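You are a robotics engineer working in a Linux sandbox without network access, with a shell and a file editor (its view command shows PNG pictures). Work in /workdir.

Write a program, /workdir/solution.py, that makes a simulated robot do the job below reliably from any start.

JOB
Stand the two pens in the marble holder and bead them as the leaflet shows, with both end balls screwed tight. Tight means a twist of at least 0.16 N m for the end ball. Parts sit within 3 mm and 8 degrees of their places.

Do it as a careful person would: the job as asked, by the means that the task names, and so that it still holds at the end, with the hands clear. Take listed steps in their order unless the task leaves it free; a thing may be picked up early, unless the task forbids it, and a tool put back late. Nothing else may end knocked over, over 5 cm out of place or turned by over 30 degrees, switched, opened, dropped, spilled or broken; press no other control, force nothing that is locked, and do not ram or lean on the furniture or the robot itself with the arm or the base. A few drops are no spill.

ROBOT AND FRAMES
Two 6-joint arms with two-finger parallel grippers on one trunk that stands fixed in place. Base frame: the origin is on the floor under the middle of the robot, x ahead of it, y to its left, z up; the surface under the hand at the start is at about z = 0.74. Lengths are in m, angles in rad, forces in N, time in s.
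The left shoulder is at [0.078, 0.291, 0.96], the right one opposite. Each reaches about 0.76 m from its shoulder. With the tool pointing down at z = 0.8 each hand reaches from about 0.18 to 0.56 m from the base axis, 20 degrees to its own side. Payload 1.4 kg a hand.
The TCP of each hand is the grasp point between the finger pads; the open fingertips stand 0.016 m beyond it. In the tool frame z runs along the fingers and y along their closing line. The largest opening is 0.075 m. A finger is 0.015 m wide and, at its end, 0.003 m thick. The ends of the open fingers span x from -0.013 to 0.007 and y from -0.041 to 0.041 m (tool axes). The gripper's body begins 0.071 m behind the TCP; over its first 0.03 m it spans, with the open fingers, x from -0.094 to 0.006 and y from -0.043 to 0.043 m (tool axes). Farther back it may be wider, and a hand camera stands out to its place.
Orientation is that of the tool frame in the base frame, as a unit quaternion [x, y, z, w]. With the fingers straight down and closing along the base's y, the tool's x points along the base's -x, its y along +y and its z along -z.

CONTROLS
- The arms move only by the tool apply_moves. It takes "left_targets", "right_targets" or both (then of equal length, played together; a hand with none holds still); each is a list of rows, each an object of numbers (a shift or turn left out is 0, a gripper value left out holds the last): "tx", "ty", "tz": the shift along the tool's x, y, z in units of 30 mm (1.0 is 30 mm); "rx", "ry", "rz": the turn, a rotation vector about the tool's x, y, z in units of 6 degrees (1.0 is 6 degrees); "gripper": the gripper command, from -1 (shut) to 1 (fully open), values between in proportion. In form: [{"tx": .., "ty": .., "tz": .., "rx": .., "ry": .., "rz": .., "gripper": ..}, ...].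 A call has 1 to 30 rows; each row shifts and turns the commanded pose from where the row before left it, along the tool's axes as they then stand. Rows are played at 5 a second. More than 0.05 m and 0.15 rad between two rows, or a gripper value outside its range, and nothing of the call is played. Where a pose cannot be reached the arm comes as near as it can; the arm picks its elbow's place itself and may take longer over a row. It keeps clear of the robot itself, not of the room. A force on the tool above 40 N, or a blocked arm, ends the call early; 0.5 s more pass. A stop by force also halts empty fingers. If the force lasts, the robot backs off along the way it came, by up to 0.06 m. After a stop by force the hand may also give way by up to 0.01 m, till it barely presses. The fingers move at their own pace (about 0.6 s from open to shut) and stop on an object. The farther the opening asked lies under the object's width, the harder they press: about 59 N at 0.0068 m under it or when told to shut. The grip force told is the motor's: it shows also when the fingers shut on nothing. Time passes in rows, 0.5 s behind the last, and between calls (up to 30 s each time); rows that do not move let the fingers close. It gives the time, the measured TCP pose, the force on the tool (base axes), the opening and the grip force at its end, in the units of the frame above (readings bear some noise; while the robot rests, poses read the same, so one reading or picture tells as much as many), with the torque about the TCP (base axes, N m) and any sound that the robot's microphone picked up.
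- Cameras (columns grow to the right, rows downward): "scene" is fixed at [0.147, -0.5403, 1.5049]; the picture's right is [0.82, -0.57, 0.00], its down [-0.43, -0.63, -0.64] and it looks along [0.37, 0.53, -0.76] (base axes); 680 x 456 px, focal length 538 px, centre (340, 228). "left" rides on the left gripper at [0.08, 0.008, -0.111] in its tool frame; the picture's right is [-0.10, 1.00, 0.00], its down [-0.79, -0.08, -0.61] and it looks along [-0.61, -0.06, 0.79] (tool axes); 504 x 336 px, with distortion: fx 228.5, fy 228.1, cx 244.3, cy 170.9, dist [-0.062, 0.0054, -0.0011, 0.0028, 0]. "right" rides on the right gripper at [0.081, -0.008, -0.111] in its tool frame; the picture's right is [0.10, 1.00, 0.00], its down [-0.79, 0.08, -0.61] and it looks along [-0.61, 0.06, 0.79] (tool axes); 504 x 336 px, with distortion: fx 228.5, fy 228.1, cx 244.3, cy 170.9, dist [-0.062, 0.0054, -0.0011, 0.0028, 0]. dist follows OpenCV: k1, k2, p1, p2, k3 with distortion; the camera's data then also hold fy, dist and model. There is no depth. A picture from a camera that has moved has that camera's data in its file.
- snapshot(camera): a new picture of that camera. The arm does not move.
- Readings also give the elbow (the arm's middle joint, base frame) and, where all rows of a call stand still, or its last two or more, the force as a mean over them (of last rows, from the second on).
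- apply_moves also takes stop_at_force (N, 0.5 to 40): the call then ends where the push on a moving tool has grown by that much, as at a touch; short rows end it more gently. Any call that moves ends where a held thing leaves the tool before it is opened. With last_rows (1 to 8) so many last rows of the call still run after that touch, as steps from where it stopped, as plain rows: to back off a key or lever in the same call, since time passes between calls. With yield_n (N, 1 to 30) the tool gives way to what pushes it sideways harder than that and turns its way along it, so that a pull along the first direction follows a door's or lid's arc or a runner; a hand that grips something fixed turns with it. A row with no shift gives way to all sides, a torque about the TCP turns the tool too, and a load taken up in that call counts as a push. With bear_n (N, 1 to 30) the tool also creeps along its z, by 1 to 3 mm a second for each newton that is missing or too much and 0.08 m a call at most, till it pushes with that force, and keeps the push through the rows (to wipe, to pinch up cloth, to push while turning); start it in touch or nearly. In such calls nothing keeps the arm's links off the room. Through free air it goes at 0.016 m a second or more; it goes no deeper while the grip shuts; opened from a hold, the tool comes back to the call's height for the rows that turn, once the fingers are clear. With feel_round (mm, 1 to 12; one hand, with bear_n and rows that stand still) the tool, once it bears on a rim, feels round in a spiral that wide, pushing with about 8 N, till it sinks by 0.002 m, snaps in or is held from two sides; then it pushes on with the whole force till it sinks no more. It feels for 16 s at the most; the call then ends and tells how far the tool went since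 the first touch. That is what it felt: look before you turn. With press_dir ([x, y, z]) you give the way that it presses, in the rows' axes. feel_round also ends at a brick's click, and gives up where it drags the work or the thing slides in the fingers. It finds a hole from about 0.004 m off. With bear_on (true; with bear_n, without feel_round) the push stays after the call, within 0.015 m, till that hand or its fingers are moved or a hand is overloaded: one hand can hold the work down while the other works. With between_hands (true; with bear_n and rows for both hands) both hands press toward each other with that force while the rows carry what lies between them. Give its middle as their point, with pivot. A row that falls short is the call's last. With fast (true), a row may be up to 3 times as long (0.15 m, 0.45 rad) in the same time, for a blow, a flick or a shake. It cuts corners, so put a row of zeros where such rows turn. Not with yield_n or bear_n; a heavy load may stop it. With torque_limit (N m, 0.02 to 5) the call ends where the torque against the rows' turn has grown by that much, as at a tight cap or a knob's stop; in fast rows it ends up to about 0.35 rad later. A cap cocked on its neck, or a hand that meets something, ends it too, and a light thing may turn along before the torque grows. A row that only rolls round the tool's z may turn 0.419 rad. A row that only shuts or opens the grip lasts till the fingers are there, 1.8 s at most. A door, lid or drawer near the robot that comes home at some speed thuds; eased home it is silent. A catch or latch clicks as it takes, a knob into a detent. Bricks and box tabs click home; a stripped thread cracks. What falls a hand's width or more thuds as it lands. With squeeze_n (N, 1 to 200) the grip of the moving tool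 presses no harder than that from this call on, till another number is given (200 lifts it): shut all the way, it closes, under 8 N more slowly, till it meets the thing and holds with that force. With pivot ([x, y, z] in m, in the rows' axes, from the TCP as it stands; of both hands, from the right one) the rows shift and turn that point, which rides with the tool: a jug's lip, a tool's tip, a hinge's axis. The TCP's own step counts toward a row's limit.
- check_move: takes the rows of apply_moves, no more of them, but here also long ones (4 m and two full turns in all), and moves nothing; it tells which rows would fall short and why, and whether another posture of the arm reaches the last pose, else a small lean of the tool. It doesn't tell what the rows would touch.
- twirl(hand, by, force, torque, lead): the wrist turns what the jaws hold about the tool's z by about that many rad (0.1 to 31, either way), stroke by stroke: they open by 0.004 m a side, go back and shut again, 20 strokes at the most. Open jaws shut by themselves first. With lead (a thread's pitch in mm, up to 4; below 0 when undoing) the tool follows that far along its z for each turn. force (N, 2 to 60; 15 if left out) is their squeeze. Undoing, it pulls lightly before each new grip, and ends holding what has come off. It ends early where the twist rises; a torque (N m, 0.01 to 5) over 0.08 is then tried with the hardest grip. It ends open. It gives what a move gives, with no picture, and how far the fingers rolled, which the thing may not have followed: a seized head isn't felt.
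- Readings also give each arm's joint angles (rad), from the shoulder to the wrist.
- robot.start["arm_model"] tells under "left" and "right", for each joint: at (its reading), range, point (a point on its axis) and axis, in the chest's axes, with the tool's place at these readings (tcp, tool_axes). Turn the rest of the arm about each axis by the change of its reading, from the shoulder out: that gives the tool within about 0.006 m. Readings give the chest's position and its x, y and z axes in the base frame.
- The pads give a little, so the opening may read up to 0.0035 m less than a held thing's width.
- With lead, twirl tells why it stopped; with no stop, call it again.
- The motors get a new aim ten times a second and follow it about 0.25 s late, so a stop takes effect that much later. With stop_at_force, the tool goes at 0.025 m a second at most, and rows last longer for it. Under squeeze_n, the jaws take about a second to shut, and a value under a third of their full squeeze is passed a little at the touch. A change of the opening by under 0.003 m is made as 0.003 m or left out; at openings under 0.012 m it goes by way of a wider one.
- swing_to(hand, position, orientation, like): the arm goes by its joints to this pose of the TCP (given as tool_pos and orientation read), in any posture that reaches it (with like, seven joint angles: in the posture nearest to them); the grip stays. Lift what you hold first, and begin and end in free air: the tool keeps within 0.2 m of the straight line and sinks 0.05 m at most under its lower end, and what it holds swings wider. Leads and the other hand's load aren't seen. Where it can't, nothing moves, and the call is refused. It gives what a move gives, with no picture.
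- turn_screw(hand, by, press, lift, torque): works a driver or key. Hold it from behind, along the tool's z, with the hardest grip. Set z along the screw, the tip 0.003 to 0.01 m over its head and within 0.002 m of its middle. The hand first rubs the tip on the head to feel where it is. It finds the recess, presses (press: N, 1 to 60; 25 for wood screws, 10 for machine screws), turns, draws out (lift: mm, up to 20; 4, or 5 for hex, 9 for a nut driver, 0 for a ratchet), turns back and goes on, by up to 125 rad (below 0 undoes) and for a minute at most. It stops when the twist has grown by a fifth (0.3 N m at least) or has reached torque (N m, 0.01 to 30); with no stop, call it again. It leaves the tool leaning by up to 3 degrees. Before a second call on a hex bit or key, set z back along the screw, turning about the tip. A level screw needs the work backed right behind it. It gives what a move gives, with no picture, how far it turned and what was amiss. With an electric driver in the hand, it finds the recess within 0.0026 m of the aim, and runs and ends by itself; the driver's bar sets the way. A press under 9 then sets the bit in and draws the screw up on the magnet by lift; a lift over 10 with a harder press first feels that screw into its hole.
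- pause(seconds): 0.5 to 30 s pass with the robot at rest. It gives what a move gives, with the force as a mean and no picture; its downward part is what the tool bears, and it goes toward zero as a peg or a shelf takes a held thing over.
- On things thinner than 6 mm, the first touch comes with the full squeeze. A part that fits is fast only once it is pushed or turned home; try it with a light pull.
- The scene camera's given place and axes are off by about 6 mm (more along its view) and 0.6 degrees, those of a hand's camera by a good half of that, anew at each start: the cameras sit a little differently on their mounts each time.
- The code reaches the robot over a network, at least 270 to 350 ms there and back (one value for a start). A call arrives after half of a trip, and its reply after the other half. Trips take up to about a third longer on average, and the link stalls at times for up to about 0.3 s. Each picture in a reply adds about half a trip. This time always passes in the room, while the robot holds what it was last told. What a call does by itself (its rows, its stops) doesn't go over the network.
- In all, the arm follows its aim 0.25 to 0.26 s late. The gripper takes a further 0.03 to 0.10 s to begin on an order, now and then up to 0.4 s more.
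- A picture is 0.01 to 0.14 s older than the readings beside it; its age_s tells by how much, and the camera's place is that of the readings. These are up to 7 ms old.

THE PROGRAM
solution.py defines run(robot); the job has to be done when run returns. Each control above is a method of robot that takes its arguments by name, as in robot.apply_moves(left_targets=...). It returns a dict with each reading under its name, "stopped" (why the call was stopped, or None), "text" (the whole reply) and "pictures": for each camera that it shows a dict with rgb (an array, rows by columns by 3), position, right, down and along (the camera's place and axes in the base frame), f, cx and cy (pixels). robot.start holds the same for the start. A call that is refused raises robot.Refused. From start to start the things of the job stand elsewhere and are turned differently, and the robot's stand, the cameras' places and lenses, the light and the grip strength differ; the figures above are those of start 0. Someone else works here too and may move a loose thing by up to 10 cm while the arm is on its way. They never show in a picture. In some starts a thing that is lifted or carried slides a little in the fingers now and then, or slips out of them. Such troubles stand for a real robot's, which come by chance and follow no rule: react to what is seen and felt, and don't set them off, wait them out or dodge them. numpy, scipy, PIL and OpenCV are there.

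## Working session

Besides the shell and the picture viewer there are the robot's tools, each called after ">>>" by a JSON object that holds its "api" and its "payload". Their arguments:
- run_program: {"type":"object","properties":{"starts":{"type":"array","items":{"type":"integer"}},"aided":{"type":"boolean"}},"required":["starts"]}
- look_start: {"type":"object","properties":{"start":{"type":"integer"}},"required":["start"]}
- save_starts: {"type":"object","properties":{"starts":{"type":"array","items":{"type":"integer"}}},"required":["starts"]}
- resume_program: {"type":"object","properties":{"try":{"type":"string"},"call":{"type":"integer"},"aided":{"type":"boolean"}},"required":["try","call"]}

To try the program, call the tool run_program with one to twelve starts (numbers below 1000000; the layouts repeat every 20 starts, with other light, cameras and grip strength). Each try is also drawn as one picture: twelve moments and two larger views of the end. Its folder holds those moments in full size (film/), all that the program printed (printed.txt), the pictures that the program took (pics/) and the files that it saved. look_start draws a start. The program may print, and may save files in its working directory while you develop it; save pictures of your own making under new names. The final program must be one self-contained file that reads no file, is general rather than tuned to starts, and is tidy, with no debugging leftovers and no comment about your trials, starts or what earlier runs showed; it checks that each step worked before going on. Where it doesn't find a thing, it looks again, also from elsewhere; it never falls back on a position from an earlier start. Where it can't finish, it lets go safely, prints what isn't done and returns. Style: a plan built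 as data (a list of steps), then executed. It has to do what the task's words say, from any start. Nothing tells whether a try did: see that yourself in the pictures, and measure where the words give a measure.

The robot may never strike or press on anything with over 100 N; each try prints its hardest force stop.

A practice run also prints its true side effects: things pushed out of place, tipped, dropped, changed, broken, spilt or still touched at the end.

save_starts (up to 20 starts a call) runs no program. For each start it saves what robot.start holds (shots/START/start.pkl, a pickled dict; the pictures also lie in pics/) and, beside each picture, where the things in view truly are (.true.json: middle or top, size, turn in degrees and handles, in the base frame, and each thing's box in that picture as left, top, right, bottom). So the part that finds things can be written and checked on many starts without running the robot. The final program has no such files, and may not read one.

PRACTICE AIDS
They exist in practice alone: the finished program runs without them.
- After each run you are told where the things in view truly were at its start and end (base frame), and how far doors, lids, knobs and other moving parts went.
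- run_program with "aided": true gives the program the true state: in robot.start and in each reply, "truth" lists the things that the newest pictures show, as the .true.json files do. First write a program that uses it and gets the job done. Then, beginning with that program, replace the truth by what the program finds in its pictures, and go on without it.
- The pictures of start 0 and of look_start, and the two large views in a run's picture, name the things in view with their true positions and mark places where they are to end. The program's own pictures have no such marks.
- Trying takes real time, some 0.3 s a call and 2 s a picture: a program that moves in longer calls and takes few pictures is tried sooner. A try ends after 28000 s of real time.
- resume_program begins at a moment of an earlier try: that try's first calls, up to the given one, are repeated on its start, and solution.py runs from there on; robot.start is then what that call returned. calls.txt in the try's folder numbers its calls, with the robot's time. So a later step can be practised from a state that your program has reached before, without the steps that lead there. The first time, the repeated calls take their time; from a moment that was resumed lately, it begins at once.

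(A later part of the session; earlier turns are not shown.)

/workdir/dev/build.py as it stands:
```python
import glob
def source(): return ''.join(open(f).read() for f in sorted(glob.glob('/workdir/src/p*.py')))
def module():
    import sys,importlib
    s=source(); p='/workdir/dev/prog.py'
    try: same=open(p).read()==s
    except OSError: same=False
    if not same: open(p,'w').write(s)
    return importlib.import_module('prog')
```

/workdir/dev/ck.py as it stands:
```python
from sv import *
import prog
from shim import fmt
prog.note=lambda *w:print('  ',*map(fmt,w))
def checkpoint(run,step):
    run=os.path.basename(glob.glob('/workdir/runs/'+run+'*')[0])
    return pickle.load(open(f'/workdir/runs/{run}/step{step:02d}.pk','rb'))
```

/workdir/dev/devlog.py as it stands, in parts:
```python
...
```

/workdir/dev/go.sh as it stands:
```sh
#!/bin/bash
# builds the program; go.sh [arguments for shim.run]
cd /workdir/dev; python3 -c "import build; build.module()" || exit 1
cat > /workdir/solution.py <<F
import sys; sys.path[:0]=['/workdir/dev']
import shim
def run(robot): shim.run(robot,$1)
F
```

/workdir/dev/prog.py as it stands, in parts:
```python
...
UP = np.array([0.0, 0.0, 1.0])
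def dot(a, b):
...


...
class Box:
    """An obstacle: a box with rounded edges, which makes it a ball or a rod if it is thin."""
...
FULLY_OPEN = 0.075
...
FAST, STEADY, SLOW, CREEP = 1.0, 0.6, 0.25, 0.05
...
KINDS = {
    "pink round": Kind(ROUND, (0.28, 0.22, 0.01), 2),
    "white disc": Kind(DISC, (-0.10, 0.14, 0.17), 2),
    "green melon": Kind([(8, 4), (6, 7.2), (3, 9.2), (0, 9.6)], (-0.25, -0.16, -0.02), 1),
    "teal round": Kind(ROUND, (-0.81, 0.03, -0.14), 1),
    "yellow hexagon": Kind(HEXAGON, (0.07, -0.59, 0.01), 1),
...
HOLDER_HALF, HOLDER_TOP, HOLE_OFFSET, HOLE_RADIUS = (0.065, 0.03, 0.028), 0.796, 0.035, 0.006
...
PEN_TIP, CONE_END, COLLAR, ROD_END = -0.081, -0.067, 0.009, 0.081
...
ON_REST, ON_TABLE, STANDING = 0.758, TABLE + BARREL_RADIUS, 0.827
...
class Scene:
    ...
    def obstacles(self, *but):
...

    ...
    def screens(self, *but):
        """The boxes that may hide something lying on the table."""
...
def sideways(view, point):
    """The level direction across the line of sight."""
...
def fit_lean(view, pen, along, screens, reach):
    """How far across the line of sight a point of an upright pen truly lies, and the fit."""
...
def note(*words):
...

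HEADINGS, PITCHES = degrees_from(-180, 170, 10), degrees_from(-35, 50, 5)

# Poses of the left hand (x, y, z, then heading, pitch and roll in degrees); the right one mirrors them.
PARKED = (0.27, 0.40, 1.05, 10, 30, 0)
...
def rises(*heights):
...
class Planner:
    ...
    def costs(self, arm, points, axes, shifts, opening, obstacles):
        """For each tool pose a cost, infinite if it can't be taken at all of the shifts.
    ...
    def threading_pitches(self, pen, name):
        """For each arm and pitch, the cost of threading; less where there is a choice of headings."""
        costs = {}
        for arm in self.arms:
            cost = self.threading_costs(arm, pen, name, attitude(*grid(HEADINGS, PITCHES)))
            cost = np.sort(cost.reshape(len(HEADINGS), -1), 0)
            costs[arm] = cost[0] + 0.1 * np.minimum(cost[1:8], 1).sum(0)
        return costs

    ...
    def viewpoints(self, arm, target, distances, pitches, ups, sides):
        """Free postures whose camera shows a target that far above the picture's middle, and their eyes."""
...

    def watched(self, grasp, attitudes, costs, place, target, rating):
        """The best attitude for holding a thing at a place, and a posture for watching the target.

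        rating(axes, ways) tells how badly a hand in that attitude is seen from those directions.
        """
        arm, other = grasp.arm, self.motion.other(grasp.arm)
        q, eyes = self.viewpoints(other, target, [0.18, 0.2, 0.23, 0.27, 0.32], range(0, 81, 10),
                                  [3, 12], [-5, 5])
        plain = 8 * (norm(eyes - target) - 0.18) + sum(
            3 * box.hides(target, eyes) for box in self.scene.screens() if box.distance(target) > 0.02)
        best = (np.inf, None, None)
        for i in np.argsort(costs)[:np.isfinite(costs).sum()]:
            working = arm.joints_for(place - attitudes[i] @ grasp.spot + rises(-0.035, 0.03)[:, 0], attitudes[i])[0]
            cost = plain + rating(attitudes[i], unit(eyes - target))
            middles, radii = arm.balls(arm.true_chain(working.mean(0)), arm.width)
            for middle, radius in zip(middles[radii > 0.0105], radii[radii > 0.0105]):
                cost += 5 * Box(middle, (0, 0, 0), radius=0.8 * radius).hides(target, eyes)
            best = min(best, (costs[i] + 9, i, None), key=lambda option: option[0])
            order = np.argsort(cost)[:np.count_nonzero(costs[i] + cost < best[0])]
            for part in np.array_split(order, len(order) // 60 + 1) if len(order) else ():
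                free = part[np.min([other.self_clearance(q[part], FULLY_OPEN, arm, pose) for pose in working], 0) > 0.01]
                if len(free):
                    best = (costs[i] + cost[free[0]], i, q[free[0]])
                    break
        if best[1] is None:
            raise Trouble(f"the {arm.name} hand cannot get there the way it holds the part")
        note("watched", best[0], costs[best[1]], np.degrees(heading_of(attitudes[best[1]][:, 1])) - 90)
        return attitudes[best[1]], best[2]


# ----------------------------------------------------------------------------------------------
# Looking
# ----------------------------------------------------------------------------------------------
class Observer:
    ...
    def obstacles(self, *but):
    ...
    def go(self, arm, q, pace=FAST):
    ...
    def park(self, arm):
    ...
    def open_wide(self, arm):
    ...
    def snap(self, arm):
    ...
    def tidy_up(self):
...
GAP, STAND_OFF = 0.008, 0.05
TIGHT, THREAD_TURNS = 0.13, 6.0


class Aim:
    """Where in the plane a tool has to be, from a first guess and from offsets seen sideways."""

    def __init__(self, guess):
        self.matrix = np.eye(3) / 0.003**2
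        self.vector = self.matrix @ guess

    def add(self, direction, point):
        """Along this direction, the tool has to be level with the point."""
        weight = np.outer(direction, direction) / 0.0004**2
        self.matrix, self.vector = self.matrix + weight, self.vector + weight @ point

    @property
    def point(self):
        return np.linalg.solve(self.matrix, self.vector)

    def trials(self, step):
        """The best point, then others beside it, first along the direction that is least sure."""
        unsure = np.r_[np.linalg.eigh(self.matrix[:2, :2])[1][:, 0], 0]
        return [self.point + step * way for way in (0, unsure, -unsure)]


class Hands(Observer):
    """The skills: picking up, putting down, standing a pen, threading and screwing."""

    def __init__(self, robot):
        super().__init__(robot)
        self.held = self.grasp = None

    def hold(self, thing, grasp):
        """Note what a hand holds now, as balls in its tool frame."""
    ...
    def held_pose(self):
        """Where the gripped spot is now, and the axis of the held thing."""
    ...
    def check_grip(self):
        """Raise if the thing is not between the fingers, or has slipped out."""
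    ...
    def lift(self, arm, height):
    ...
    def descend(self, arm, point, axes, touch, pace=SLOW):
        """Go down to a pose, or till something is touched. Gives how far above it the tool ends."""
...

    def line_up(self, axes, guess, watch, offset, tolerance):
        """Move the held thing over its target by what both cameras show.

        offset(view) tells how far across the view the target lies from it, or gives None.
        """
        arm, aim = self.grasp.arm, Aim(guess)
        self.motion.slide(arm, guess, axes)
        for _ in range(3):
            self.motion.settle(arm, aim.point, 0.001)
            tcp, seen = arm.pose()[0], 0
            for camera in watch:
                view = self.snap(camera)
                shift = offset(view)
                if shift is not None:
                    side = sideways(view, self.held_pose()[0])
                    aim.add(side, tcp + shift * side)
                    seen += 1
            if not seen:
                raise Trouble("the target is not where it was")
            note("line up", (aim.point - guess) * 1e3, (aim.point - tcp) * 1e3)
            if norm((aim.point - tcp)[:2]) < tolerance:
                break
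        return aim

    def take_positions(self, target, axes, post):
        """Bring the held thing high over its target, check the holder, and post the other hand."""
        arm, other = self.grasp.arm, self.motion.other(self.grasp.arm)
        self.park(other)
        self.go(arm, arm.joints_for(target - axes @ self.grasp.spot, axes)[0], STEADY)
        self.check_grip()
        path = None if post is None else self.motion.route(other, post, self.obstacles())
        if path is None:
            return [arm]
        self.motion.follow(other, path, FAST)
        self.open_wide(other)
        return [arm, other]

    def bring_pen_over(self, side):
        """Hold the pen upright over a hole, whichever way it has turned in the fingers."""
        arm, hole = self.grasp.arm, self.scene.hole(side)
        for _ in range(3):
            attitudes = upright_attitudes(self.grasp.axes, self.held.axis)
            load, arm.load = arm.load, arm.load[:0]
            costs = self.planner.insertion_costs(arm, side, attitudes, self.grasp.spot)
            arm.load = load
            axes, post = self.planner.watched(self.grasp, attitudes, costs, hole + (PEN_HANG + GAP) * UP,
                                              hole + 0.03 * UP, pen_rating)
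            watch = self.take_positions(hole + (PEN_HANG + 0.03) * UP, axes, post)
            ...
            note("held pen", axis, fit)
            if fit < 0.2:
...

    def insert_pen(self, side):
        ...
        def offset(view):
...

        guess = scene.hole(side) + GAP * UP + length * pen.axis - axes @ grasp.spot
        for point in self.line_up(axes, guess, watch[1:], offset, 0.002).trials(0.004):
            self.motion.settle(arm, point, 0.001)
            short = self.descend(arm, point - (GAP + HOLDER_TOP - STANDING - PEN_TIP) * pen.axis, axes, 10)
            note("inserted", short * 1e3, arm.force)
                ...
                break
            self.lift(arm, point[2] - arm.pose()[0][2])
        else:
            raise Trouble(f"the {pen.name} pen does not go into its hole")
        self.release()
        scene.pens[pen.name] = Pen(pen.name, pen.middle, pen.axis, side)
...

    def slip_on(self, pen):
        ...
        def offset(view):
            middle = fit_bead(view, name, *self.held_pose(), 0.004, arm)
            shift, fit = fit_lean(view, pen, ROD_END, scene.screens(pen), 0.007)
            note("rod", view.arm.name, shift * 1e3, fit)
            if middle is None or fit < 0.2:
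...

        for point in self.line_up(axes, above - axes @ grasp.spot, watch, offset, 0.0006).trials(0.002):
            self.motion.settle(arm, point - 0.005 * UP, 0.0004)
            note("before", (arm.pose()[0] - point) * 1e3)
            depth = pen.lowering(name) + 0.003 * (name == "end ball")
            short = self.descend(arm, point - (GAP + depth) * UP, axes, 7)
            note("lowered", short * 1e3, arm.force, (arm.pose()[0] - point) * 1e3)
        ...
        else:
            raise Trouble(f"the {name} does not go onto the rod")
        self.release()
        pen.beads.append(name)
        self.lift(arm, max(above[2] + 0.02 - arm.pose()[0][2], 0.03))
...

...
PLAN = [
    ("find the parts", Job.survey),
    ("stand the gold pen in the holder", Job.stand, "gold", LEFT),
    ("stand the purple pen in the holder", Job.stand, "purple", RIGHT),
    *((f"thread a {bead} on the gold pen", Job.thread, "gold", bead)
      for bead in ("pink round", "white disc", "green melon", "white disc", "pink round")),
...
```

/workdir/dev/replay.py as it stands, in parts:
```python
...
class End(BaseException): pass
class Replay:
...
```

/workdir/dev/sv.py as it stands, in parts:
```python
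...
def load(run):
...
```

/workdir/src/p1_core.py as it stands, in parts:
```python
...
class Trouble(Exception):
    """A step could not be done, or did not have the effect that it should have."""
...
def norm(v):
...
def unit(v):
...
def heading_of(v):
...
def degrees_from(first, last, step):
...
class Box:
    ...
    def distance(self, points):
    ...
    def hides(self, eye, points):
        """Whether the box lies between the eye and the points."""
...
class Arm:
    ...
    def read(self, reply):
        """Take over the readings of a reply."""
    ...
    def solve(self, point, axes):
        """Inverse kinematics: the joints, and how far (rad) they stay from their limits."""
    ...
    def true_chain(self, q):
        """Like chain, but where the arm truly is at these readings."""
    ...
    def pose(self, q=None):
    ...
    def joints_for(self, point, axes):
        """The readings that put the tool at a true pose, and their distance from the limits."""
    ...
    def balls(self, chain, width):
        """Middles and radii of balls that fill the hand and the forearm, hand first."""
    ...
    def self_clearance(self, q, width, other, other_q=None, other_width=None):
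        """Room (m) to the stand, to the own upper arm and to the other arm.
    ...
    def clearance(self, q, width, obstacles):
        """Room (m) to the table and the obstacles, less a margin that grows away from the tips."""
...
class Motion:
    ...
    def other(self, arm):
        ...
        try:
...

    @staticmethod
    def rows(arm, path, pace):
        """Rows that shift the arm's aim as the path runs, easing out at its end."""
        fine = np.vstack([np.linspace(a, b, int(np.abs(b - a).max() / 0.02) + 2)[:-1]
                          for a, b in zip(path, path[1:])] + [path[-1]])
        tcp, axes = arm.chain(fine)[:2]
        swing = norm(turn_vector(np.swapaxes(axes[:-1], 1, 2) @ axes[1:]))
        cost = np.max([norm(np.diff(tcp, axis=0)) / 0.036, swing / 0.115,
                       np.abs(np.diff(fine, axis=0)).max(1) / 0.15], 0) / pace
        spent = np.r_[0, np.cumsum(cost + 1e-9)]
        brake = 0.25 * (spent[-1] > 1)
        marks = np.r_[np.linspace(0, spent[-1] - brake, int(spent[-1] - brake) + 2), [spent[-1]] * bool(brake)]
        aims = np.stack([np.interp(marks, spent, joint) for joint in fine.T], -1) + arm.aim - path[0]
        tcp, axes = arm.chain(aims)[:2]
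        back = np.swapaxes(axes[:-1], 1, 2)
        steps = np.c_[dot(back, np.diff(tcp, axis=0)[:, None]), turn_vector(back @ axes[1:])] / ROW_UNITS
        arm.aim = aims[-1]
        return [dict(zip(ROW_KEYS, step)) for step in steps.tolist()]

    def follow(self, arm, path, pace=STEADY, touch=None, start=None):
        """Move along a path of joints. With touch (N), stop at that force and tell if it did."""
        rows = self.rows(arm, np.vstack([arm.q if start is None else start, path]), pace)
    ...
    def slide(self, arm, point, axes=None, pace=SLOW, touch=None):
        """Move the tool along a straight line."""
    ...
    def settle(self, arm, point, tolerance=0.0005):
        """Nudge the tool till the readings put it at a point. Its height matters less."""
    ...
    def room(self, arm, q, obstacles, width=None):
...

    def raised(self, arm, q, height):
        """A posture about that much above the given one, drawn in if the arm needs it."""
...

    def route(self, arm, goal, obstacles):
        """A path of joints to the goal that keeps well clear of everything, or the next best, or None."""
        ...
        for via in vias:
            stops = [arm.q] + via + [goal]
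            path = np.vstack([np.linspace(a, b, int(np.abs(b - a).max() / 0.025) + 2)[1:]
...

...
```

View /workdir/tmp/a.png

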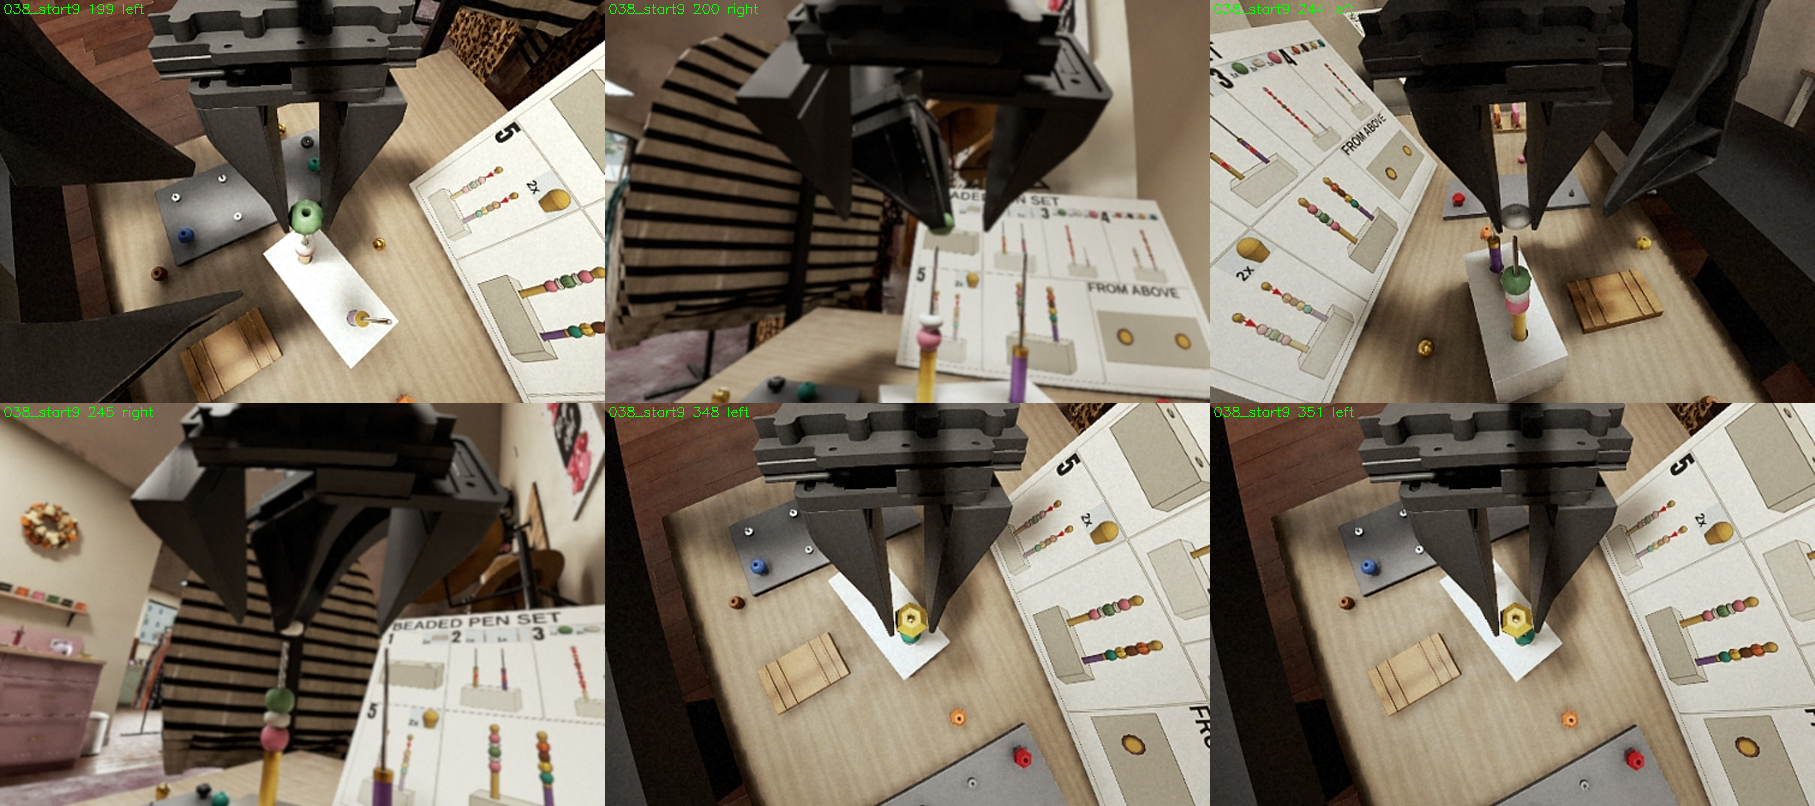

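```bash
cd /workdir; cat > solution.py <<'E'
import numpy as np
from scipy.spatial.transform import Rotation as R
def show(r,tag):
    t=r.get('truth',[])
    print(tag,r['clock'],r['stopped'],r['left_tool_pos'],r['left_wrist_force'],r['left_gripper_width'],[(x['centre'],x['tilt']) for x in t if (x['name'].startswith('hexa') and x['centre'][2]>0.89) or x['name'].startswith('barrel')])
def run(robot):
    r=robot.start
    M=R.from_quat(r['left_orientation']).inv()
    def mv(v,n=1,**k):
        d=M.apply(np.array(v)/1000)/0.03/n
        return robot.apply_moves(left_targets=[dict(tx=d[0],ty=d[1],tz=d[2])]*n,**k)
    for i in range(4): show(mv([0,0,-2]),'down')
    show(mv([0,0,11]),'up')
    show(mv([1.5,-1,0]),'side')
    show(mv([0,0,-9],2),'down')
    r=robot.apply_moves(left_targets=[{}]*3,bear_n=3,press_dir=M.apply([0,0,-1.]).tolist()); show(r,'bear')
E
```

```text
(no output)
```

>>> {"api": "resume_program", "payload": {"try": "038_start9", "call": 422, "aided": true}}

```text
start 9: the program ran to its end; ended at 775 s after 8 calls; force stops 0; side effects: pn bead13 is still touched; picture: runs/040_start9/film.png
truly, at the start (base frame, m): marble pen holder middle [0.381, 0.04, 0.768], turned -77.0 degrees; beadable pen middle [0.238, -0.005, 0.758], turned -175.0 degrees; round bead middle [0.331, -0.297, 0.748], turned -131.0 degrees; disc bead middle [0.325, 0.218, 0.759], turned -90.0 degrees; melon bead middle [0.194, -0.133, 0.748], turned -151.0 degrees; disc bead middle [0.264, -0.163, 0.759], turned -90.0 degrees; round bead middle [0.36, 0.27, 0.748], turned -108.0 degrees; beadable pen middle [0.291, -0.001, 0.758], turned 5.0 degrees; round bead middle [0.438, 0.184, 0.758], turned -54.0 degrees; hexagon bead middle [0.195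, -0.047, 0.748], turned -151.0 degrees; barrel bead middle [0.221, 0.138, 0.748], turned -94.0 degrees; hexagon bead middle [0.402, -0.096, 0.748], turned 161.0 degrees; end ball middle [0.424, 0.259, 0.749], turned -52.0 degrees; end ball middle [0.462, 0.058, 0.749], turned 151.0 degrees; pen rest middle [0.262, 0.026, 0.747], turned -86.0 degrees; spare bead middle [0.265, 0.162, 0.763], turned -90.0 degrees
truly, at the end (base frame, m): marble pen holder middle [0.381, 0.04, 0.768], turned -77.0 degrees; beadable pen middle [0.373, 0.075, 0.827], turned 2.0 degrees; round bead middle [0.373, 0.076, 0.892], turned -11.0 degrees; disc bead middle [0.373, 0.075, 0.856], turned -12.0 degrees; melon bead middle [0.374, 0.075, 0.868], turned -92.0 degrees; disc bead middle [0.374, 0.075, 0.88], turned -40.0 degrees; round bead middle [0.374, 0.075, 0.844], turned -38.0 degrees; beadable pen middle [0.39, 0.004, 0.827], turned -20.0 degrees; round bead middle [0.391, 0.005, 0.844], turned 25.0 degrees; hexagon bead middle [0.391, 0.004, 0.86], turned -83.0 degrees; barrel bead middle [0.392, 0.003, 0.876], turned -4.0 degrees; hexagon bead middle [0.39, 0.004, 0.916], turned -169.0 degrees; end ball middle [0.424, 0.259, 0.749], turned -52.0 degrees; end ball middle [0.462, 0.058, 0.749], turned 151.0 degrees; spare bead middle [0.444, -0.162, 0.763], turned -90.0 degrees; pen rest middle [0.265, 0.026, 0.747], turned -85.0 degrees
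down 767.0 None [0.3851, 0.0018, 0.9303] [2.8, -1.4, 4.8] 0.0181 [([0.391, 0.004, 0.876], 1), ([0.388, 0.005, 0.916], 0)]
down 768.0 None [0.3856, 0.0017, 0.9298] [3.5, -3.0, 8.3] 0.0181 [([0.391, 0.004, 0.876], 1), ([0.389, 0.005, 0.916], 0)]
down 769.0 None [0.3861, 0.0016, 0.9295] [1.2, -1.1, 9.7] 0.0181 [([0.391, 0.004, 0.876], 1), ([0.389, 0.005, 0.916], 1)]
down 770.0 None [0.3863, 0.0008, 0.9288] [2.7, -2.1, 12.5] 0.0181 [([0.392, 0.003, 0.876], 2), ([0.39, 0.004, 0.916], 1)]
up 771.1 None [0.3844, 0.0028, 0.9359] [-5.9, 3.3, -1.1] 0.0181 [([0.392, 0.004, 0.876], 2), ([0.388, 0.006, 0.922], 0)]
side 772.1 None [0.3858, 0.0015, 0.9345] [-3.7, 2.7, -0.4] 0.0181 [([0.392, 0.004, 0.876], 2), ([0.389, 0.005, 0.92], 0)]
down 773.3 None [0.3864, 0.0005, 0.9294] [2.6, -3.1, 9.8] 0.0181 [([0.392, 0.003, 0.876], 2), ([0.39, 0.004, 0.916], 1)]
bear 774.8 None [0.3864, 0.0007, 0.9298] [-2.2, 3.0, 3.1] 0.0181 [([0.392, 0.003, 0.876], 2), ([0.39, 0.004, 0.916], 1)]
```

```bash
cd /workdir/dev; cat replay.py sv.py; cat t23.py; sed -n 1,30p t16.py
```

```text
"a robot that replays a log; raises End when the calls part from it"
from devlog import records
class End(BaseException): pass
class Replay:
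    class Refused(Exception): pass
    def __init__(s,run,strict=True):
        s.it=records(run); s.start=next(s.it)[2]; s.n=0; s.truth=s.start.get('truth'); s.strict=strict; s.last=s.start
    def __getattr__(s,name):
        def f(**k):
            try: n,kk,r=next(s.it)
            except StopIteration: raise End('log ended')
            s.n+=1
            if n!=name or sorted(k)!=sorted(kk) or (name=='snapshot' and k!=kk): raise End(f'call {s.n}: {name} {list(k)} against {n} {list(kk)}')
            if isinstance(r,str): raise s.Refused(r)
            if 'truth' in r: s.truth=r['truth']
            return r
        return f
import sys; sys.path[:0]=['/workdir/dev']
import build; build.module()
from prog import *
from devlog import records
from mont import mont
import glob,os,pickle,time
np.set_printoptions(precision=2,suppress=True,linewidth=170)
RUNS=sorted((os.path.basename(d) for d in glob.glob('/workdir/runs/029*')+glob.glob('/workdir/runs/030*')))
NAMES=['holder','gold','pink','white','melon','white','pink','purple','teal','yellow','barrel','orange','ball','ball']
def load(run):
    V=[]; T={}
    for n,k,r in records(run):
        if n=='start': A={c:Arm(c,r) for c in('left','right')}
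        if n=='apply_moves':
            for a in A.values(): a.read(r)
        if n=='snapshot': a=A[k['camera']]; p=r['pictures'][a.name]; a.note_mount(p); V.append(View(a,A['left' if a.name=='right' else 'right'],p)); V[-1].pic=p
        for t in r.get('truth',[]): T[(t['name'],*np.round(t['centre'],2))]=t
    for v in V: v.place()
    return list(A.values()),V,list(T.values())
def boot(run,frompic=False):
    A,V,T=load(run); C=Calibration(A); C.views=V
    if frompic:
        for v in V:
            p=v.pic; L=np.stack([p[k] for k in('right','down','along')],-1); m,Lm=v.arm.mount_read; ax=Rotation.from_matrix(L@Lm.T).as_matrix(); v.q=v.arm.solve(p['position']-ax@m,ax)[0]
    for a in A:
        vs=[v for v in V if v.arm is a]; a.error[LENS_SHIFT]=a.expected_error[LENS_SHIFT]=fit_mount(vs); [v.place() for v in vs]; a.table_tone=table_tone(vs)
    e=C.bootstrap(V)
    return A,V,T,C,e
def beads(T): return [t for t in T if t['name'].endswith(('bead','ball')) and t['centre'][1]>-.42]
def align(P,X):
    "planar rigid map of estimates P onto truth X"
    R=np.eye(2); t=np.zeros(2)
    for th in(.04,.02,.008,.005):
        Q=P[:,:2]@R.T+t; D=norm(Q[:,None]-X[:,:2]); j=D.argmin(0); ok=D.min(0)<th
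        if ok.sum()<3: break
        a=P[j[ok],:2]; b=X[ok,:2]; H=(a-a.mean(0)).T@(b-b.mean(0)); an=np.arctan2(H[0,1]-H[1,0],H[0,0]+H[1,1]); R=turn([0,0,an])[:2,:2]; t=b.mean(0)-R@a.mean(0)
    R3=turn([0,0,np.arctan2(R[1,0],R[0,0])]); return R3,np.r_[t,0]
def label(run,T):
    "kind names for truth things, by the order in the start's truth list"
    import json
    lay=int(run.split('start')[1])%20; best=[]
    for n,k,r in records(run):
        tr=r.get('truth',[])
        if len(tr)>=14 and [t['name'].split()[0] for t in tr[:14]]=='marble beadable round disc melon disc round beadable round hexagon barrel hexagon end end'.split(): best=tr[:14]; break
    for t in T:
        t['kind']=t['name']
        if t['name']=='spare bead': t['kind']='black' if t['size'][2]<.012 else 'red' if t['size'][0]>.019 else 'blue'
        for nm,b in zip(NAMES,best):
            if norm(np.array(t['centre'])-b['centre'])<.004: t['kind']=nm
    return bool(best)
def cboot(run):
    "boot, cached"
    f=f'/workdir/tmp/boot_{run}.pk'
    if not os.path.exists(f):
        A,V,T,C,e=boot(run); P=np.array([m.place for m in C.marks]); X=np.array([b['centre'] for b in beads(T)]); R,t=align(P,X)
        pickle.dump(([(a.error,a.expected_error,a.table_tone) for a in A],R,t),open(f,'wb'))
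    E,R,t=pickle.load(open(f,'rb')); A,V,T=load(run); label(run,T); C=Calibration(A); C.views=V
    for a,e in zip(A,E): a.error,a.expected_error,a.table_tone=e
    for v in V: v.place()
    for x in T: x['p']=R.T@(np.array(x['centre'])-t); x['y']=np.radians(x['yaw'])-np.arctan2(R[1,0],R[0,0])
    return A,V,T,C
def show(tones):
    im=np.stack([tones[...,2]*2+tones[...,1]*.7,tones[...,2]*2,tones[...,2]*2+tones[...,0]*.7],-1)
    return np.uint8(np.clip(128+im*200,0,255))[::-1,::-1].copy()
from t16 import *
for run in RUNS[int(sys.argv[1])::2]:
    O=surveyed(run); S=O.scene; P=O.planner; t0=time.time(); out=[]
    left=1 if S.holder.axes[1,0]>0 else -1
    for nm,h in(('gold',left),('purple',-left)): S.pens[nm].hole=h; S.pens[nm].beads=['pink round']*4+['end ball']; S.set_holder(S.holder_pose())
    for pen in S.pens.values():
        s=P.screwing(pen); out.append('%s p%d %d..%d hold %d c%.1f'%(s.turner.name[0],*np.degrees([s.pitch,s.headings[0],s.headings[-1],heading_of(s.hold.axes[:,2])]),s.cost) if s else 'NONE')
    for pen in S.pens.values(): pen.beads=pen.beads[:2]
    for b in S.beads:
        if b.name in('black disc','red hexagon','blue round'): continue
        th=P.threading_pitches(S.pens['purple' if b.name.split()[0] in 'teal yellow brown orange' else 'gold'],b.name)
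        if not P.bead_grasp(b,b.middle,th):
            t=P.transfer(b,th); d=None if t else P.drag(b)
            out.append(b.name+(' T%s%.1f'%(t[0].arm.name[0],t[0].cost) if t else ' drag %s'%(d[1][:2]*1e3).round() if d else ' STUCK'))
    print(run[-2:],len(S.beads),' | '.join(out),'t%.1f'%(time.time()-t0))
from sv import *
from replay import *
def surveyed(run):
    f=f'/workdir/tmp/obs_{run}.pk'
    if os.path.exists(f): O=pickle.load(open(f,'rb')); return O
    O=Observer(Replay(run)); O.survey(); O.motion.robot=None; pickle.dump(O,open(f,'wb')); return O
if __name__=='__main__':
  for run in RUNS[int(sys.argv[1])::2]:
    O=surveyed(run); S=O.scene; P=O.planner; t0=time.time(); out=[]
    left=1 if S.holder.axes[1,0]>0 else -1
    for n,h in(('gold',left),('purple',-left)):
        pen=S.pens.pop(n); g=P.pen_grasp(pen,h); out.append('%s %.1f'%(g.arm.name[0],g.cost) if g else 'NONE'); pen.hole=h; S.pens[n]=pen; S.set_holder(S.holder_pose())
    for n,names in(('gold',['pink round','white disc','green melon','white disc','pink round']),('purple',['teal round','yellow hexagon','brown barrel','orange hexagon']),('gold',['end ball']),('purple',['end ball'])):
        pen=S.pens[n]
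        for name in names:
            b=[b for b in S.beads if b.name==name]
            if not b: out.append('?'+name); continue
            b=b[0]; th=[P.threading_pitches(a,pen,name) for a in O.arms]; g=P.bead_grasp(b,th)
            out.append('%s%d %.1f'%(g.arm.name[0],np.degrees(np.arccos(-g.axes[2,2])*np.sign(-g.axes[2,0]))+.5,g.cost) if g else 'NONE'+str(b.middle[:2])); S.beads.remove(b); pen.beads.append(name)
    print(run[-2:],'|'.join(out),'t%.1f'%(time.time()-t0))
```

```bash
cd /workdir/dev; cat >> ck.py <<'E'
from replay import Replay,End
def replaying(run,step):
    "the job at a checkpoint, with a robot that replays the log from there"
    run=os.path.basename(glob.glob('/workdir/runs/'+run+'*')[0]); job,n=checkpoint(run,step)
    first=int(open(f'/workdir/runs/{run}/notes.txt').readline().split()[0]); r=Replay(run)
    for _ in range(n-first): next(r.it)
    r.n=n; job.motion.robot=r
    return job,r
def do(job,step):
    _,action,*a=PLAN[step]
    try: action(job,*a)
    except End as e: print('END',e)
    except Trouble as e: print('TROUBLE',e)
E
cat > t31.py <<'E'
from ck import *
for run,step in(('038',9),('037_start15',3)):
    job,r=replaying(run,step); route=job.motion.route
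    def wr(arm,goal,obs):
        p=route(arm,goal,obs)
        if p is None:
            M=job.motion; o=M.other(arm)
            print('NO ROUTE',arm.name,'goal',goal,arm.pose(goal)[0],'room',arm.clearance(goal,arm.width,obs),arm.self_clearance(goal,arm.width,o),'start',arm.q,M.room(arm,arm.q,obs),'other',o.pose()[0])
            path=np.linspace(arm.q,goal,20); print((arm.clearance(path,arm.width,obs)*1e3).round(),(arm.self_clearance(path,arm.width,o)*1e3).round())
            job.motion.robot=None; job.motion.route=None; del job.motion.route; job.tidy_up(); pickle.dump((job,arm,goal),open(f'/workdir/tmp/noroute{step}.pk','wb')); raise End()
        return p
    job.motion.route=wr; do(job,step)
E
python3 t31.py
```

```text
   examined yellow hexagon [0.189 -0.044 0.748] [0 0 1] 0.159 2
   picked yellow hexagon left [-2.3 -0 11.3] 18.6
   watched 0.491 0.0205 69.8
NO ROUTE right goal [1.08 0.31 1.89 0.44 2.33 0.86] [0.32 0.03 0.91] room 0.019123603975494143 0.0062747361026556404 start [-0.5  -0.36  1.86  1.14  1.44 -0.31] 0.03 other [0.38 0.01 0.95]
[30. 30. 30. 30. 30. 30. 30. 30. 30. 30. 30. 30. 30. 30. 30. 30. 23.  7. 30. 19.] [ 70.  71.  74.  76.  80.  85.  91.  98. 105. 114. 124. 100.  74.  49.  30.  17.   8.  -5. -11.   6.]
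END 
   examined pink round [0.187 0.045 0.748] [0 0 1] 0.147 2
   picked pink round left [-1.7 -0 10.7] 16.4
   watched 0.547 0.0627 69.9
NO ROUTE right goal [1.3  0.58 1.46 0.59 2.56 1.06] [0.3  0.13 0.92] room 0.03 0.019231806851133276 start [-0.46 -0.36  1.86  1.09  1.46 -0.27] 0.03 other [0.35 0.11 0.96]
[30. 30. 30. 30. 30. 30. 30. 30. 30. 30. 30. 30. 30. 30. 30. 30. 30. 20. 28. 30.] [ 76.  80.  84.  90.  97. 105. 114. 125. 137. 150. 142. 106.  69.  33.   1. -25. -30. -22. -24.  19.]
END 
```

```bash
cd /workdir; cat > /tmp/ed.py <<'E'
import sys
def sub(f,a,b,n=1):
    p='/workdir/src/'+[x for x in __import__('os').listdir('/workdir/src') if x.startswith(f)][0]; s=open(p).read()
    assert s.count(a)>=1,(f,a[:60]); assert n==0 or s.count(a)==n,(f,s.count(a),a[:60]); open(p,'w').write(s.replace(a,b))
def between(f,a,b,new):
    "replace from the start of a up to the start of b (b=None: to the end)"
    p='/workdir/src/'+[x for x in __import__('os').listdir('/workdir/src') if x.startswith(f)][0]; s=open(p).read()
    assert s.count(a)==1,(f,s.count(a),a); i=s.index(a); j=len(s) if b is None else s.index(b,i+1); open(p,'w').write(s[:i]+new+s[j:])
E
cp /tmp/ed.py dev/ed.py; cd dev; python3 - <<'E'
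from ed import *
between('p1','    def raised(','            stops = [arm.q]','''    @staticmethod
    def retreats(arm, q):
        """Postures above and behind the given one, drawn in or out if the arm needs it."""
        point, axes = arm.pose(q)
        ways = np.array([[0.04, 0], [0.09, 0], [0.15, 0], [0, 0.07], [0.08, 0.1]]) @ [UP, -axes[:, 2]]
        inward = np.array([0, 0.03, -0.03, 0.06, 0.1])[:, None] * unit((arm.base - point) * [1, 1, 0])
        options, slack = arm.joints_for(point + ways[:, None] + inward, axes)
        return [row[np.argmax(able)] for row, able in zip(options, slack > 0.05) if able.any()] or [q]

    def route(self, arm, goal, obstacles):
        """A path of joints to the goal that keeps well clear of everything, or the next best, or None."""
        ends = self.room(arm, np.array([arm.q, goal]), obstacles)
        chance, tight = np.random.default_rng(0), []
        first, last = self.retreats(arm, arm.q), self.retreats(arm, goal)
        vias = [[]] + [[q] for q in first + last] + [[a, b] for a in first for b in last]
        vias.sort(key=lambda via: norm(np.diff([arm.q] + via + [goal], axis=0)).sum())
        vias += [[chance.choice(first), np.clip((arm.q + goal) / 2 + chance.normal([0, -0.3, 0, 0, 0, 0], 0.3),
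                                                arm.low + 0.3, arm.high - 0.3), chance.choice(last)]
                 for _ in range(40)]
        for via in vias:
''')
sub('p5','''            costs[arm] = cost[0] + 0.1 * np.minimum(cost[1:8], 1).sum(0)
''','''            costs[arm] = np.where(PITCHES > ROD_IN_SIGHT, cost[0] + 0.1 * np.minimum(cost[1:8], 1).sum(0), np.inf)
''')
sub('p5','''HEADINGS, PITCHES = degrees_from(-180, 170, 10), degrees_from(-35, 50, 5)
''','''HEADINGS, PITCHES = degrees_from(-180, 170, 10), degrees_from(-35, 50, 5)
ROD_IN_SIGHT = np.radians(-11)  # at a lower pitch, a held bead hides the rod from the hand's camera
''')
between('p5','    def watched(',None,'''    def watched(self, grasp, attitudes, costs, place, target, rating):
        """The best attitude for holding a thing at a place, and some postures for watching the target.

        rating(axes, ways) tells how badly a hand in that attitude is seen from those directions.
        """
        arm, other = grasp.arm, self.motion.other(grasp.arm)
        q, eyes = self.viewpoints(other, target, [0.18, 0.2, 0.23, 0.27, 0.32], range(0, 81, 10), [3, 12], [-5, 5])
        ways = unit(eyes - target)
        in_line = np.abs(unit(ways * [1, 1, 0]) @ self.scene.holder.axes[:, 0]) > 0.93
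        plain = 8 * (norm(eyes - target) - 0.18) + in_line + sum(
            3 * box.hides(target, eyes) for box in self.scene.screens() if box.distance(target) > 0.02)
        options = []
        for i in np.argsort(costs)[:np.isfinite(costs).sum()]:
            working = place - attitudes[i] @ grasp.spot + rises(-0.035, -0.012, 0.01, 0.03)[:, 0]
            working = arm.joints_for(working, attitudes[i])[0]
            cost = costs[i] + plain + rating(attitudes[i], ways)
            middles, radii = arm.balls(arm.true_chain(working.mean(0)), arm.width)
            for middle, radius in zip(middles[radii > 0.0105], radii[radii > 0.0105]):
                cost += 5 * Box(middle, (0, 0, 0), radius=0.8 * radius).hides(target, eyes)
            options.append((costs[i] + 9, i, []))
            order = np.argsort(cost)[:np.count_nonzero(cost < min(options)[0] + 0.3)]
            for part in np.array_split(order, len(order) // 60 + 1) if len(order) else ():
                free = part[np.min([other.self_clearance(q[part], FULLY_OPEN, arm, at) for at in working], 0) > 0.01]
                if len(free):
                    options.append((cost[free[0]], i, free[:4]))
                    break
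        if not options:
            raise Trouble(f"the {arm.name} hand cannot get there the way it holds the part")
        _, best, posts = min(options)
        note("watched", _, costs[best], np.degrees(heading_of(attitudes[best][:, 1])) - 90, len(posts))
        return attitudes[best], q[posts]
''')
between('p7','class Aim:','class Hands(','')
sub('p7','''TIGHT, THREAD_TURNS = 0.13, 6.0
''','''TIGHT, THREAD_TURNS = 0.13, 6.0

# Where to aim, one try after the other, beside the place that the pictures give: ahead and to the side.
NUDGES = [(0, 0), (0, 0), (1, 0), (-1, 0), (0, 1), (0, -1), (0, 0), (1.5, 0), (-1.5, 0)]
''')
between('p7','    def line_up(','    def bring_pen_over','''    def line_up(self, axes, point, cameras, offset, tolerance):
        """Where the tool has to be to have the held thing over its target, starting from a guess.

        offset(view) tells how far across the view the target lies from the thing, or gives None.
        """
        arm = self.grasp.arm
        for _ in range(3):
            self.motion.slide(arm, point, axes)
            self.motion.settle(arm, point, 0.0012)
            tcp, views = arm.pose()[0], [self.snap(camera) for camera in cameras]
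            seen = [(sideways(view, self.held_pose()[0]), offset(view)) for view in views]
            seen = [(side, shift + dot(side, tcp - point)) for side, shift in seen if shift is not None]
            if not seen:
                raise Trouble("the target is not where it was")
            sides, shifts = map(np.array, zip(*seen))
            point = point + np.linalg.solve(sides.T @ sides + 0.02 * np.eye(3), sides.T @ shifts)
            note("line up", (point - tcp) * 1e3)
            if norm((point - tcp)[:2]) < tolerance:
                break
        return point

    def tries(self, axes, point, cameras, offset, step):
        """Line the held thing up anew for each try, and give where to aim and how hard to touch."""
        ways = np.array([np.cross(axes[:, 1], UP), axes[:, 1] * [1, 1, 0]])
        for number, nudge in enumerate(NUDGES):
            point = self.line_up(axes, point, cameras, offset, step)
            yield point + step * (nudge @ ways), 7 + 0.7 * number

    def take_positions(self, target, axes, posts):
        """Bring the held thing high over its target and post the other hand. Gives the cameras to use."""
        arm, other = self.grasp.arm, self.motion.other(self.grasp.arm)
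        self.park(other)
        self.go(arm, arm.joints_for(target - axes @ self.grasp.spot, axes)[0], STEADY)
        self.check_grip()
        for post in posts:
            path = self.motion.route(other, post, self.obstacles())
            if path is not None:
                self.motion.follow(other, path, FAST)
                self.open_wide(other)
                return [arm, other]
        note("NO POST")
        return [arm]

''')
sub('p7','axes, post = ','axes, posts = ',2)
sub('p7','axes, post)','axes, posts)',2)
sub('p7','''        for point in self.line_up(axes, guess, watch[1:], offset, 0.002).trials(0.004):
            self.motion.settle(arm, point, 0.001)
            short = self.descend(arm, point - (GAP + HOLDER_TOP - STANDING - PEN_TIP) * pen.axis, axes, 10)''','''        for point, touch in self.tries(axes, guess, watch[1:], offset, 0.003):
            self.motion.settle(arm, point, 0.001)
            short = self.descend(arm, point - (GAP + HOLDER_TOP - STANDING - PEN_TIP) * pen.axis, axes, touch + 3)''')
sub('p7','''            shift, fit = fit_lean(view, pen, ROD_END, scene.screens(pen), 0.007)
            note("rod"''','''            held = Box(self.held_pose()[0], (0, 0, 0), radius=0.8 * KINDS[name].foot)
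            shift, fit = fit_lean(view, pen, ROD_END, scene.screens(pen) + [held], 0.007)
            note("rod"''')
sub('p7','''        for point in self.line_up(axes, above - axes @ grasp.spot, watch, offset, 0.0006).trials(0.002):
            self.motion.settle(arm, point - 0.005 * UP, 0.0004)''','''        for point, touch in self.tries(axes, above - axes @ grasp.spot, watch, offset, 0.0015):
            self.motion.settle(arm, point - 0.005 * UP)''')
sub('p7','''point - (GAP + depth) * UP, axes, 7)''','''point - (GAP + depth) * UP, axes, touch)''')
sub('p7','''                break
            self.lift(arm, point[2] - arm.pose()[0][2])
        else:
            raise Trouble(f"the {name} does''','''                break
        else:
            raise Trouble(f"the {name} does''')
E
cat > t32.py <<'E'
from ck import *
for s in(9,3):
    job,arm,goal=pickle.load(open(f'/workdir/tmp/noroute{s}.pk','rb')); t=time.time(); p=job.motion.route(arm,goal,job.obstacles()); print(None if p is None else len(p),time.time()-t)
E
python3 t32.py; (python3 t23.py 0 & python3 t23.py 1; wait) | sort | cut -c1-200
```

```text
112 0.1858224868774414
143 0.3180677890777588
40 14 l p29 29..-100 hold 59 c1.6 | l p50 20..-90 hold 50 c2.0 t4.2
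41 14 l p10 29..-100 hold 20 c1.2 | r p20 100..-29 hold -10 c1.5 t6.3
42 14 l p20 25..-105 hold 20 c1.5 | r p20 95..-35 hold 0 c1.4 | teal round Tl1.4 t6.5
43 14 r p50 80..-25 hold -70 c2.3 | r p29 90..-35 hold -80 c1.8 t3.5
44 14 r p50 80..-20 hold -59 c2.2 | r p40 100..-29 hold -59 c1.7 t3.5
45 14 r p10 65..-65 hold -20 c1.0 | NONE | white disc Tl0.0 | teal round Tl0.0 | brown barrel Tl0.0 | end ball Tl0.0 t4.1
46 14 l p50 10..-80 hold 40 c2.3 | l p59 5..-80 hold 90 c3.1 t3.2
47 14 r p29 95..-35 hold -10 c1.5 | r p50 85..-35 hold -59 c1.9 t3.3
48 14 l p40 20..-80 hold 40 c2.1 | l p50 5..-65 hold 29 c2.9 t3.7
49 14 l p0 25..-105 hold 50 c1.1 | l p10 20..-110 hold 20 c1.1 t6.6
50 14 r p29 100..-29 hold -80 c1.8 | r p10 105..-25 hold -70 c1.5 | green melon Tr0.4 t8.2
51 14 r p50 95..-20 hold -50 c1.9 | r p29 70..-14 hold 0 c2.3 t3.8
52 14 r p10 100..-29 hold -40 c1.3 | r p10 90..-40 hold 10 c1.5 t5.3
53 14 l p0 25..-105 hold 20 c0.9 | l p20 35..-95 hold 50 c1.4 t5.4
54 14 l p10 40..-90 hold 59 c1.2 | l p29 35..-90 hold 20 c1.6 t4.4
55 14 l p0 29..-100 hold 40 c1.0 | l p10 35..-95 hold 40 c1.1 t6.4
56 14 l p50 5..-80 hold 29 c2.5 | l p50 5..-75 hold 50 c2.8 t3.1
57 14 r p29 95..-35 hold -50 c1.5 | r p20 90..-40 hold 0 c1.4 t3.6
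58 14 r p40 95..-35 hold -70 c1.9 | r p29 85..-45 hold 0 c1.6 | end ball STUCK t4.3
59 14 r p59 70..-20 hold -80 c2.7 | r p50 75..-29 hold -59 c2.2 | end ball STUCK t5.0
```

```bash
cd /workdir; dev/go.sh "resume=('038_start9',11),last=99"
```

```text
(no output)
```

>>> {"api": "resume_program", "payload": {"try": "038_start9", "call": 392, "aided": true}}

```text
start 9: the program ran to its end; ended at 1030 s after 170 calls; force stops 0; side effects: pn end1 on the floor; picture: runs/041_start9/film.png
truly, at the start (base frame, m): marble pen holder middle [0.381, 0.04, 0.768], turned -77.0 degrees; beadable pen middle [0.238, -0.005, 0.758], turned -175.0 degrees; round bead middle [0.331, -0.297, 0.748], turned -131.0 degrees; disc bead middle [0.325, 0.218, 0.759], turned -90.0 degrees; melon bead middle [0.194, -0.133, 0.748], turned -151.0 degrees; disc bead middle [0.264, -0.163, 0.759], turned -90.0 degrees; round bead middle [0.36, 0.27, 0.748], turned -108.0 degrees; beadable pen middle [0.291, -0.001, 0.758], turned 5.0 degrees; round bead middle [0.438, 0.184, 0.758], turned -54.0 degrees; hexagon bead middle [0.195, -0.047, 0.748], turned -151.0 degrees; barrel bead middle [0.221, 0.138, 0.748], turned -94.0 degrees; hexagon bead middle [0.402, -0.096, 0.748], turned 161.0 degrees; end ball middle [0.424, 0.259, 0.749], turned -52.0 degrees; end ball middle [0.462, 0.058, 0.749], turned 151.0 degrees; pen rest middle [0.262, 0.026, 0.747], turned -86.0 degrees; spare bead middle [0.265, 0.162, 0.763], turned -90.0 degrees
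truly, at the end (base frame, m): marble pen holder middle [0.402, -0.219, 0.774], turned 27.0 degrees; beadable pen middle [0.37, -0.227, 0.835], turned 84.0 degrees; round bead middle [0.368, -0.218, 0.899], turned -31.0 degrees; disc bead middle [0.369, -0.223, 0.863], turned -38.0 degrees; melon bead middle [0.369, -0.222, 0.875], turned -131.0 degrees; disc bead middle [0.368, -0.22, 0.887], turned -56.0 degrees; round bead middle [0.37, -0.225, 0.852], turned -70.0 degrees; beadable pen middle [0.434, -0.194, 0.831], turned 84.0 degrees; round bead middle [0.433, -0.191, 0.848], turned 136.0 degrees; hexagon bead middle [0.433, -0.188, 0.864], turned 29.0 degrees; barrel bead middle [0.433, -0.186, 0.879], turned 108.0 degrees; hexagon bead middle [0.433, -0.184, 0.895], turned -32.0 degrees; end ball middle [0.424, 0.259, 0.749], turned -52.0 degrees; end ball middle [0.321, 0.9, 0.007], turned -27.0 degrees; bead board middle [0.362, -0.302, 0.751], turned -87.0 degrees; spare bead middle [0.45, -0.268, 0.763], turned -88.0 degrees
Trouble: the left hand missed the gold pen's end ball
Not done: screw the gold pen's end ball tight; set an end ball on the purple pen; screw th
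 line 402, in follow
    raise Trouble(f"the {arm.name} arm stopped: {reply['stopped'] or 'out of reach'}")
prog.Trouble: the right arm stopped: stopped in row 14 (right hand): the held thing left the tool; the commanded pose is now the measured one
```

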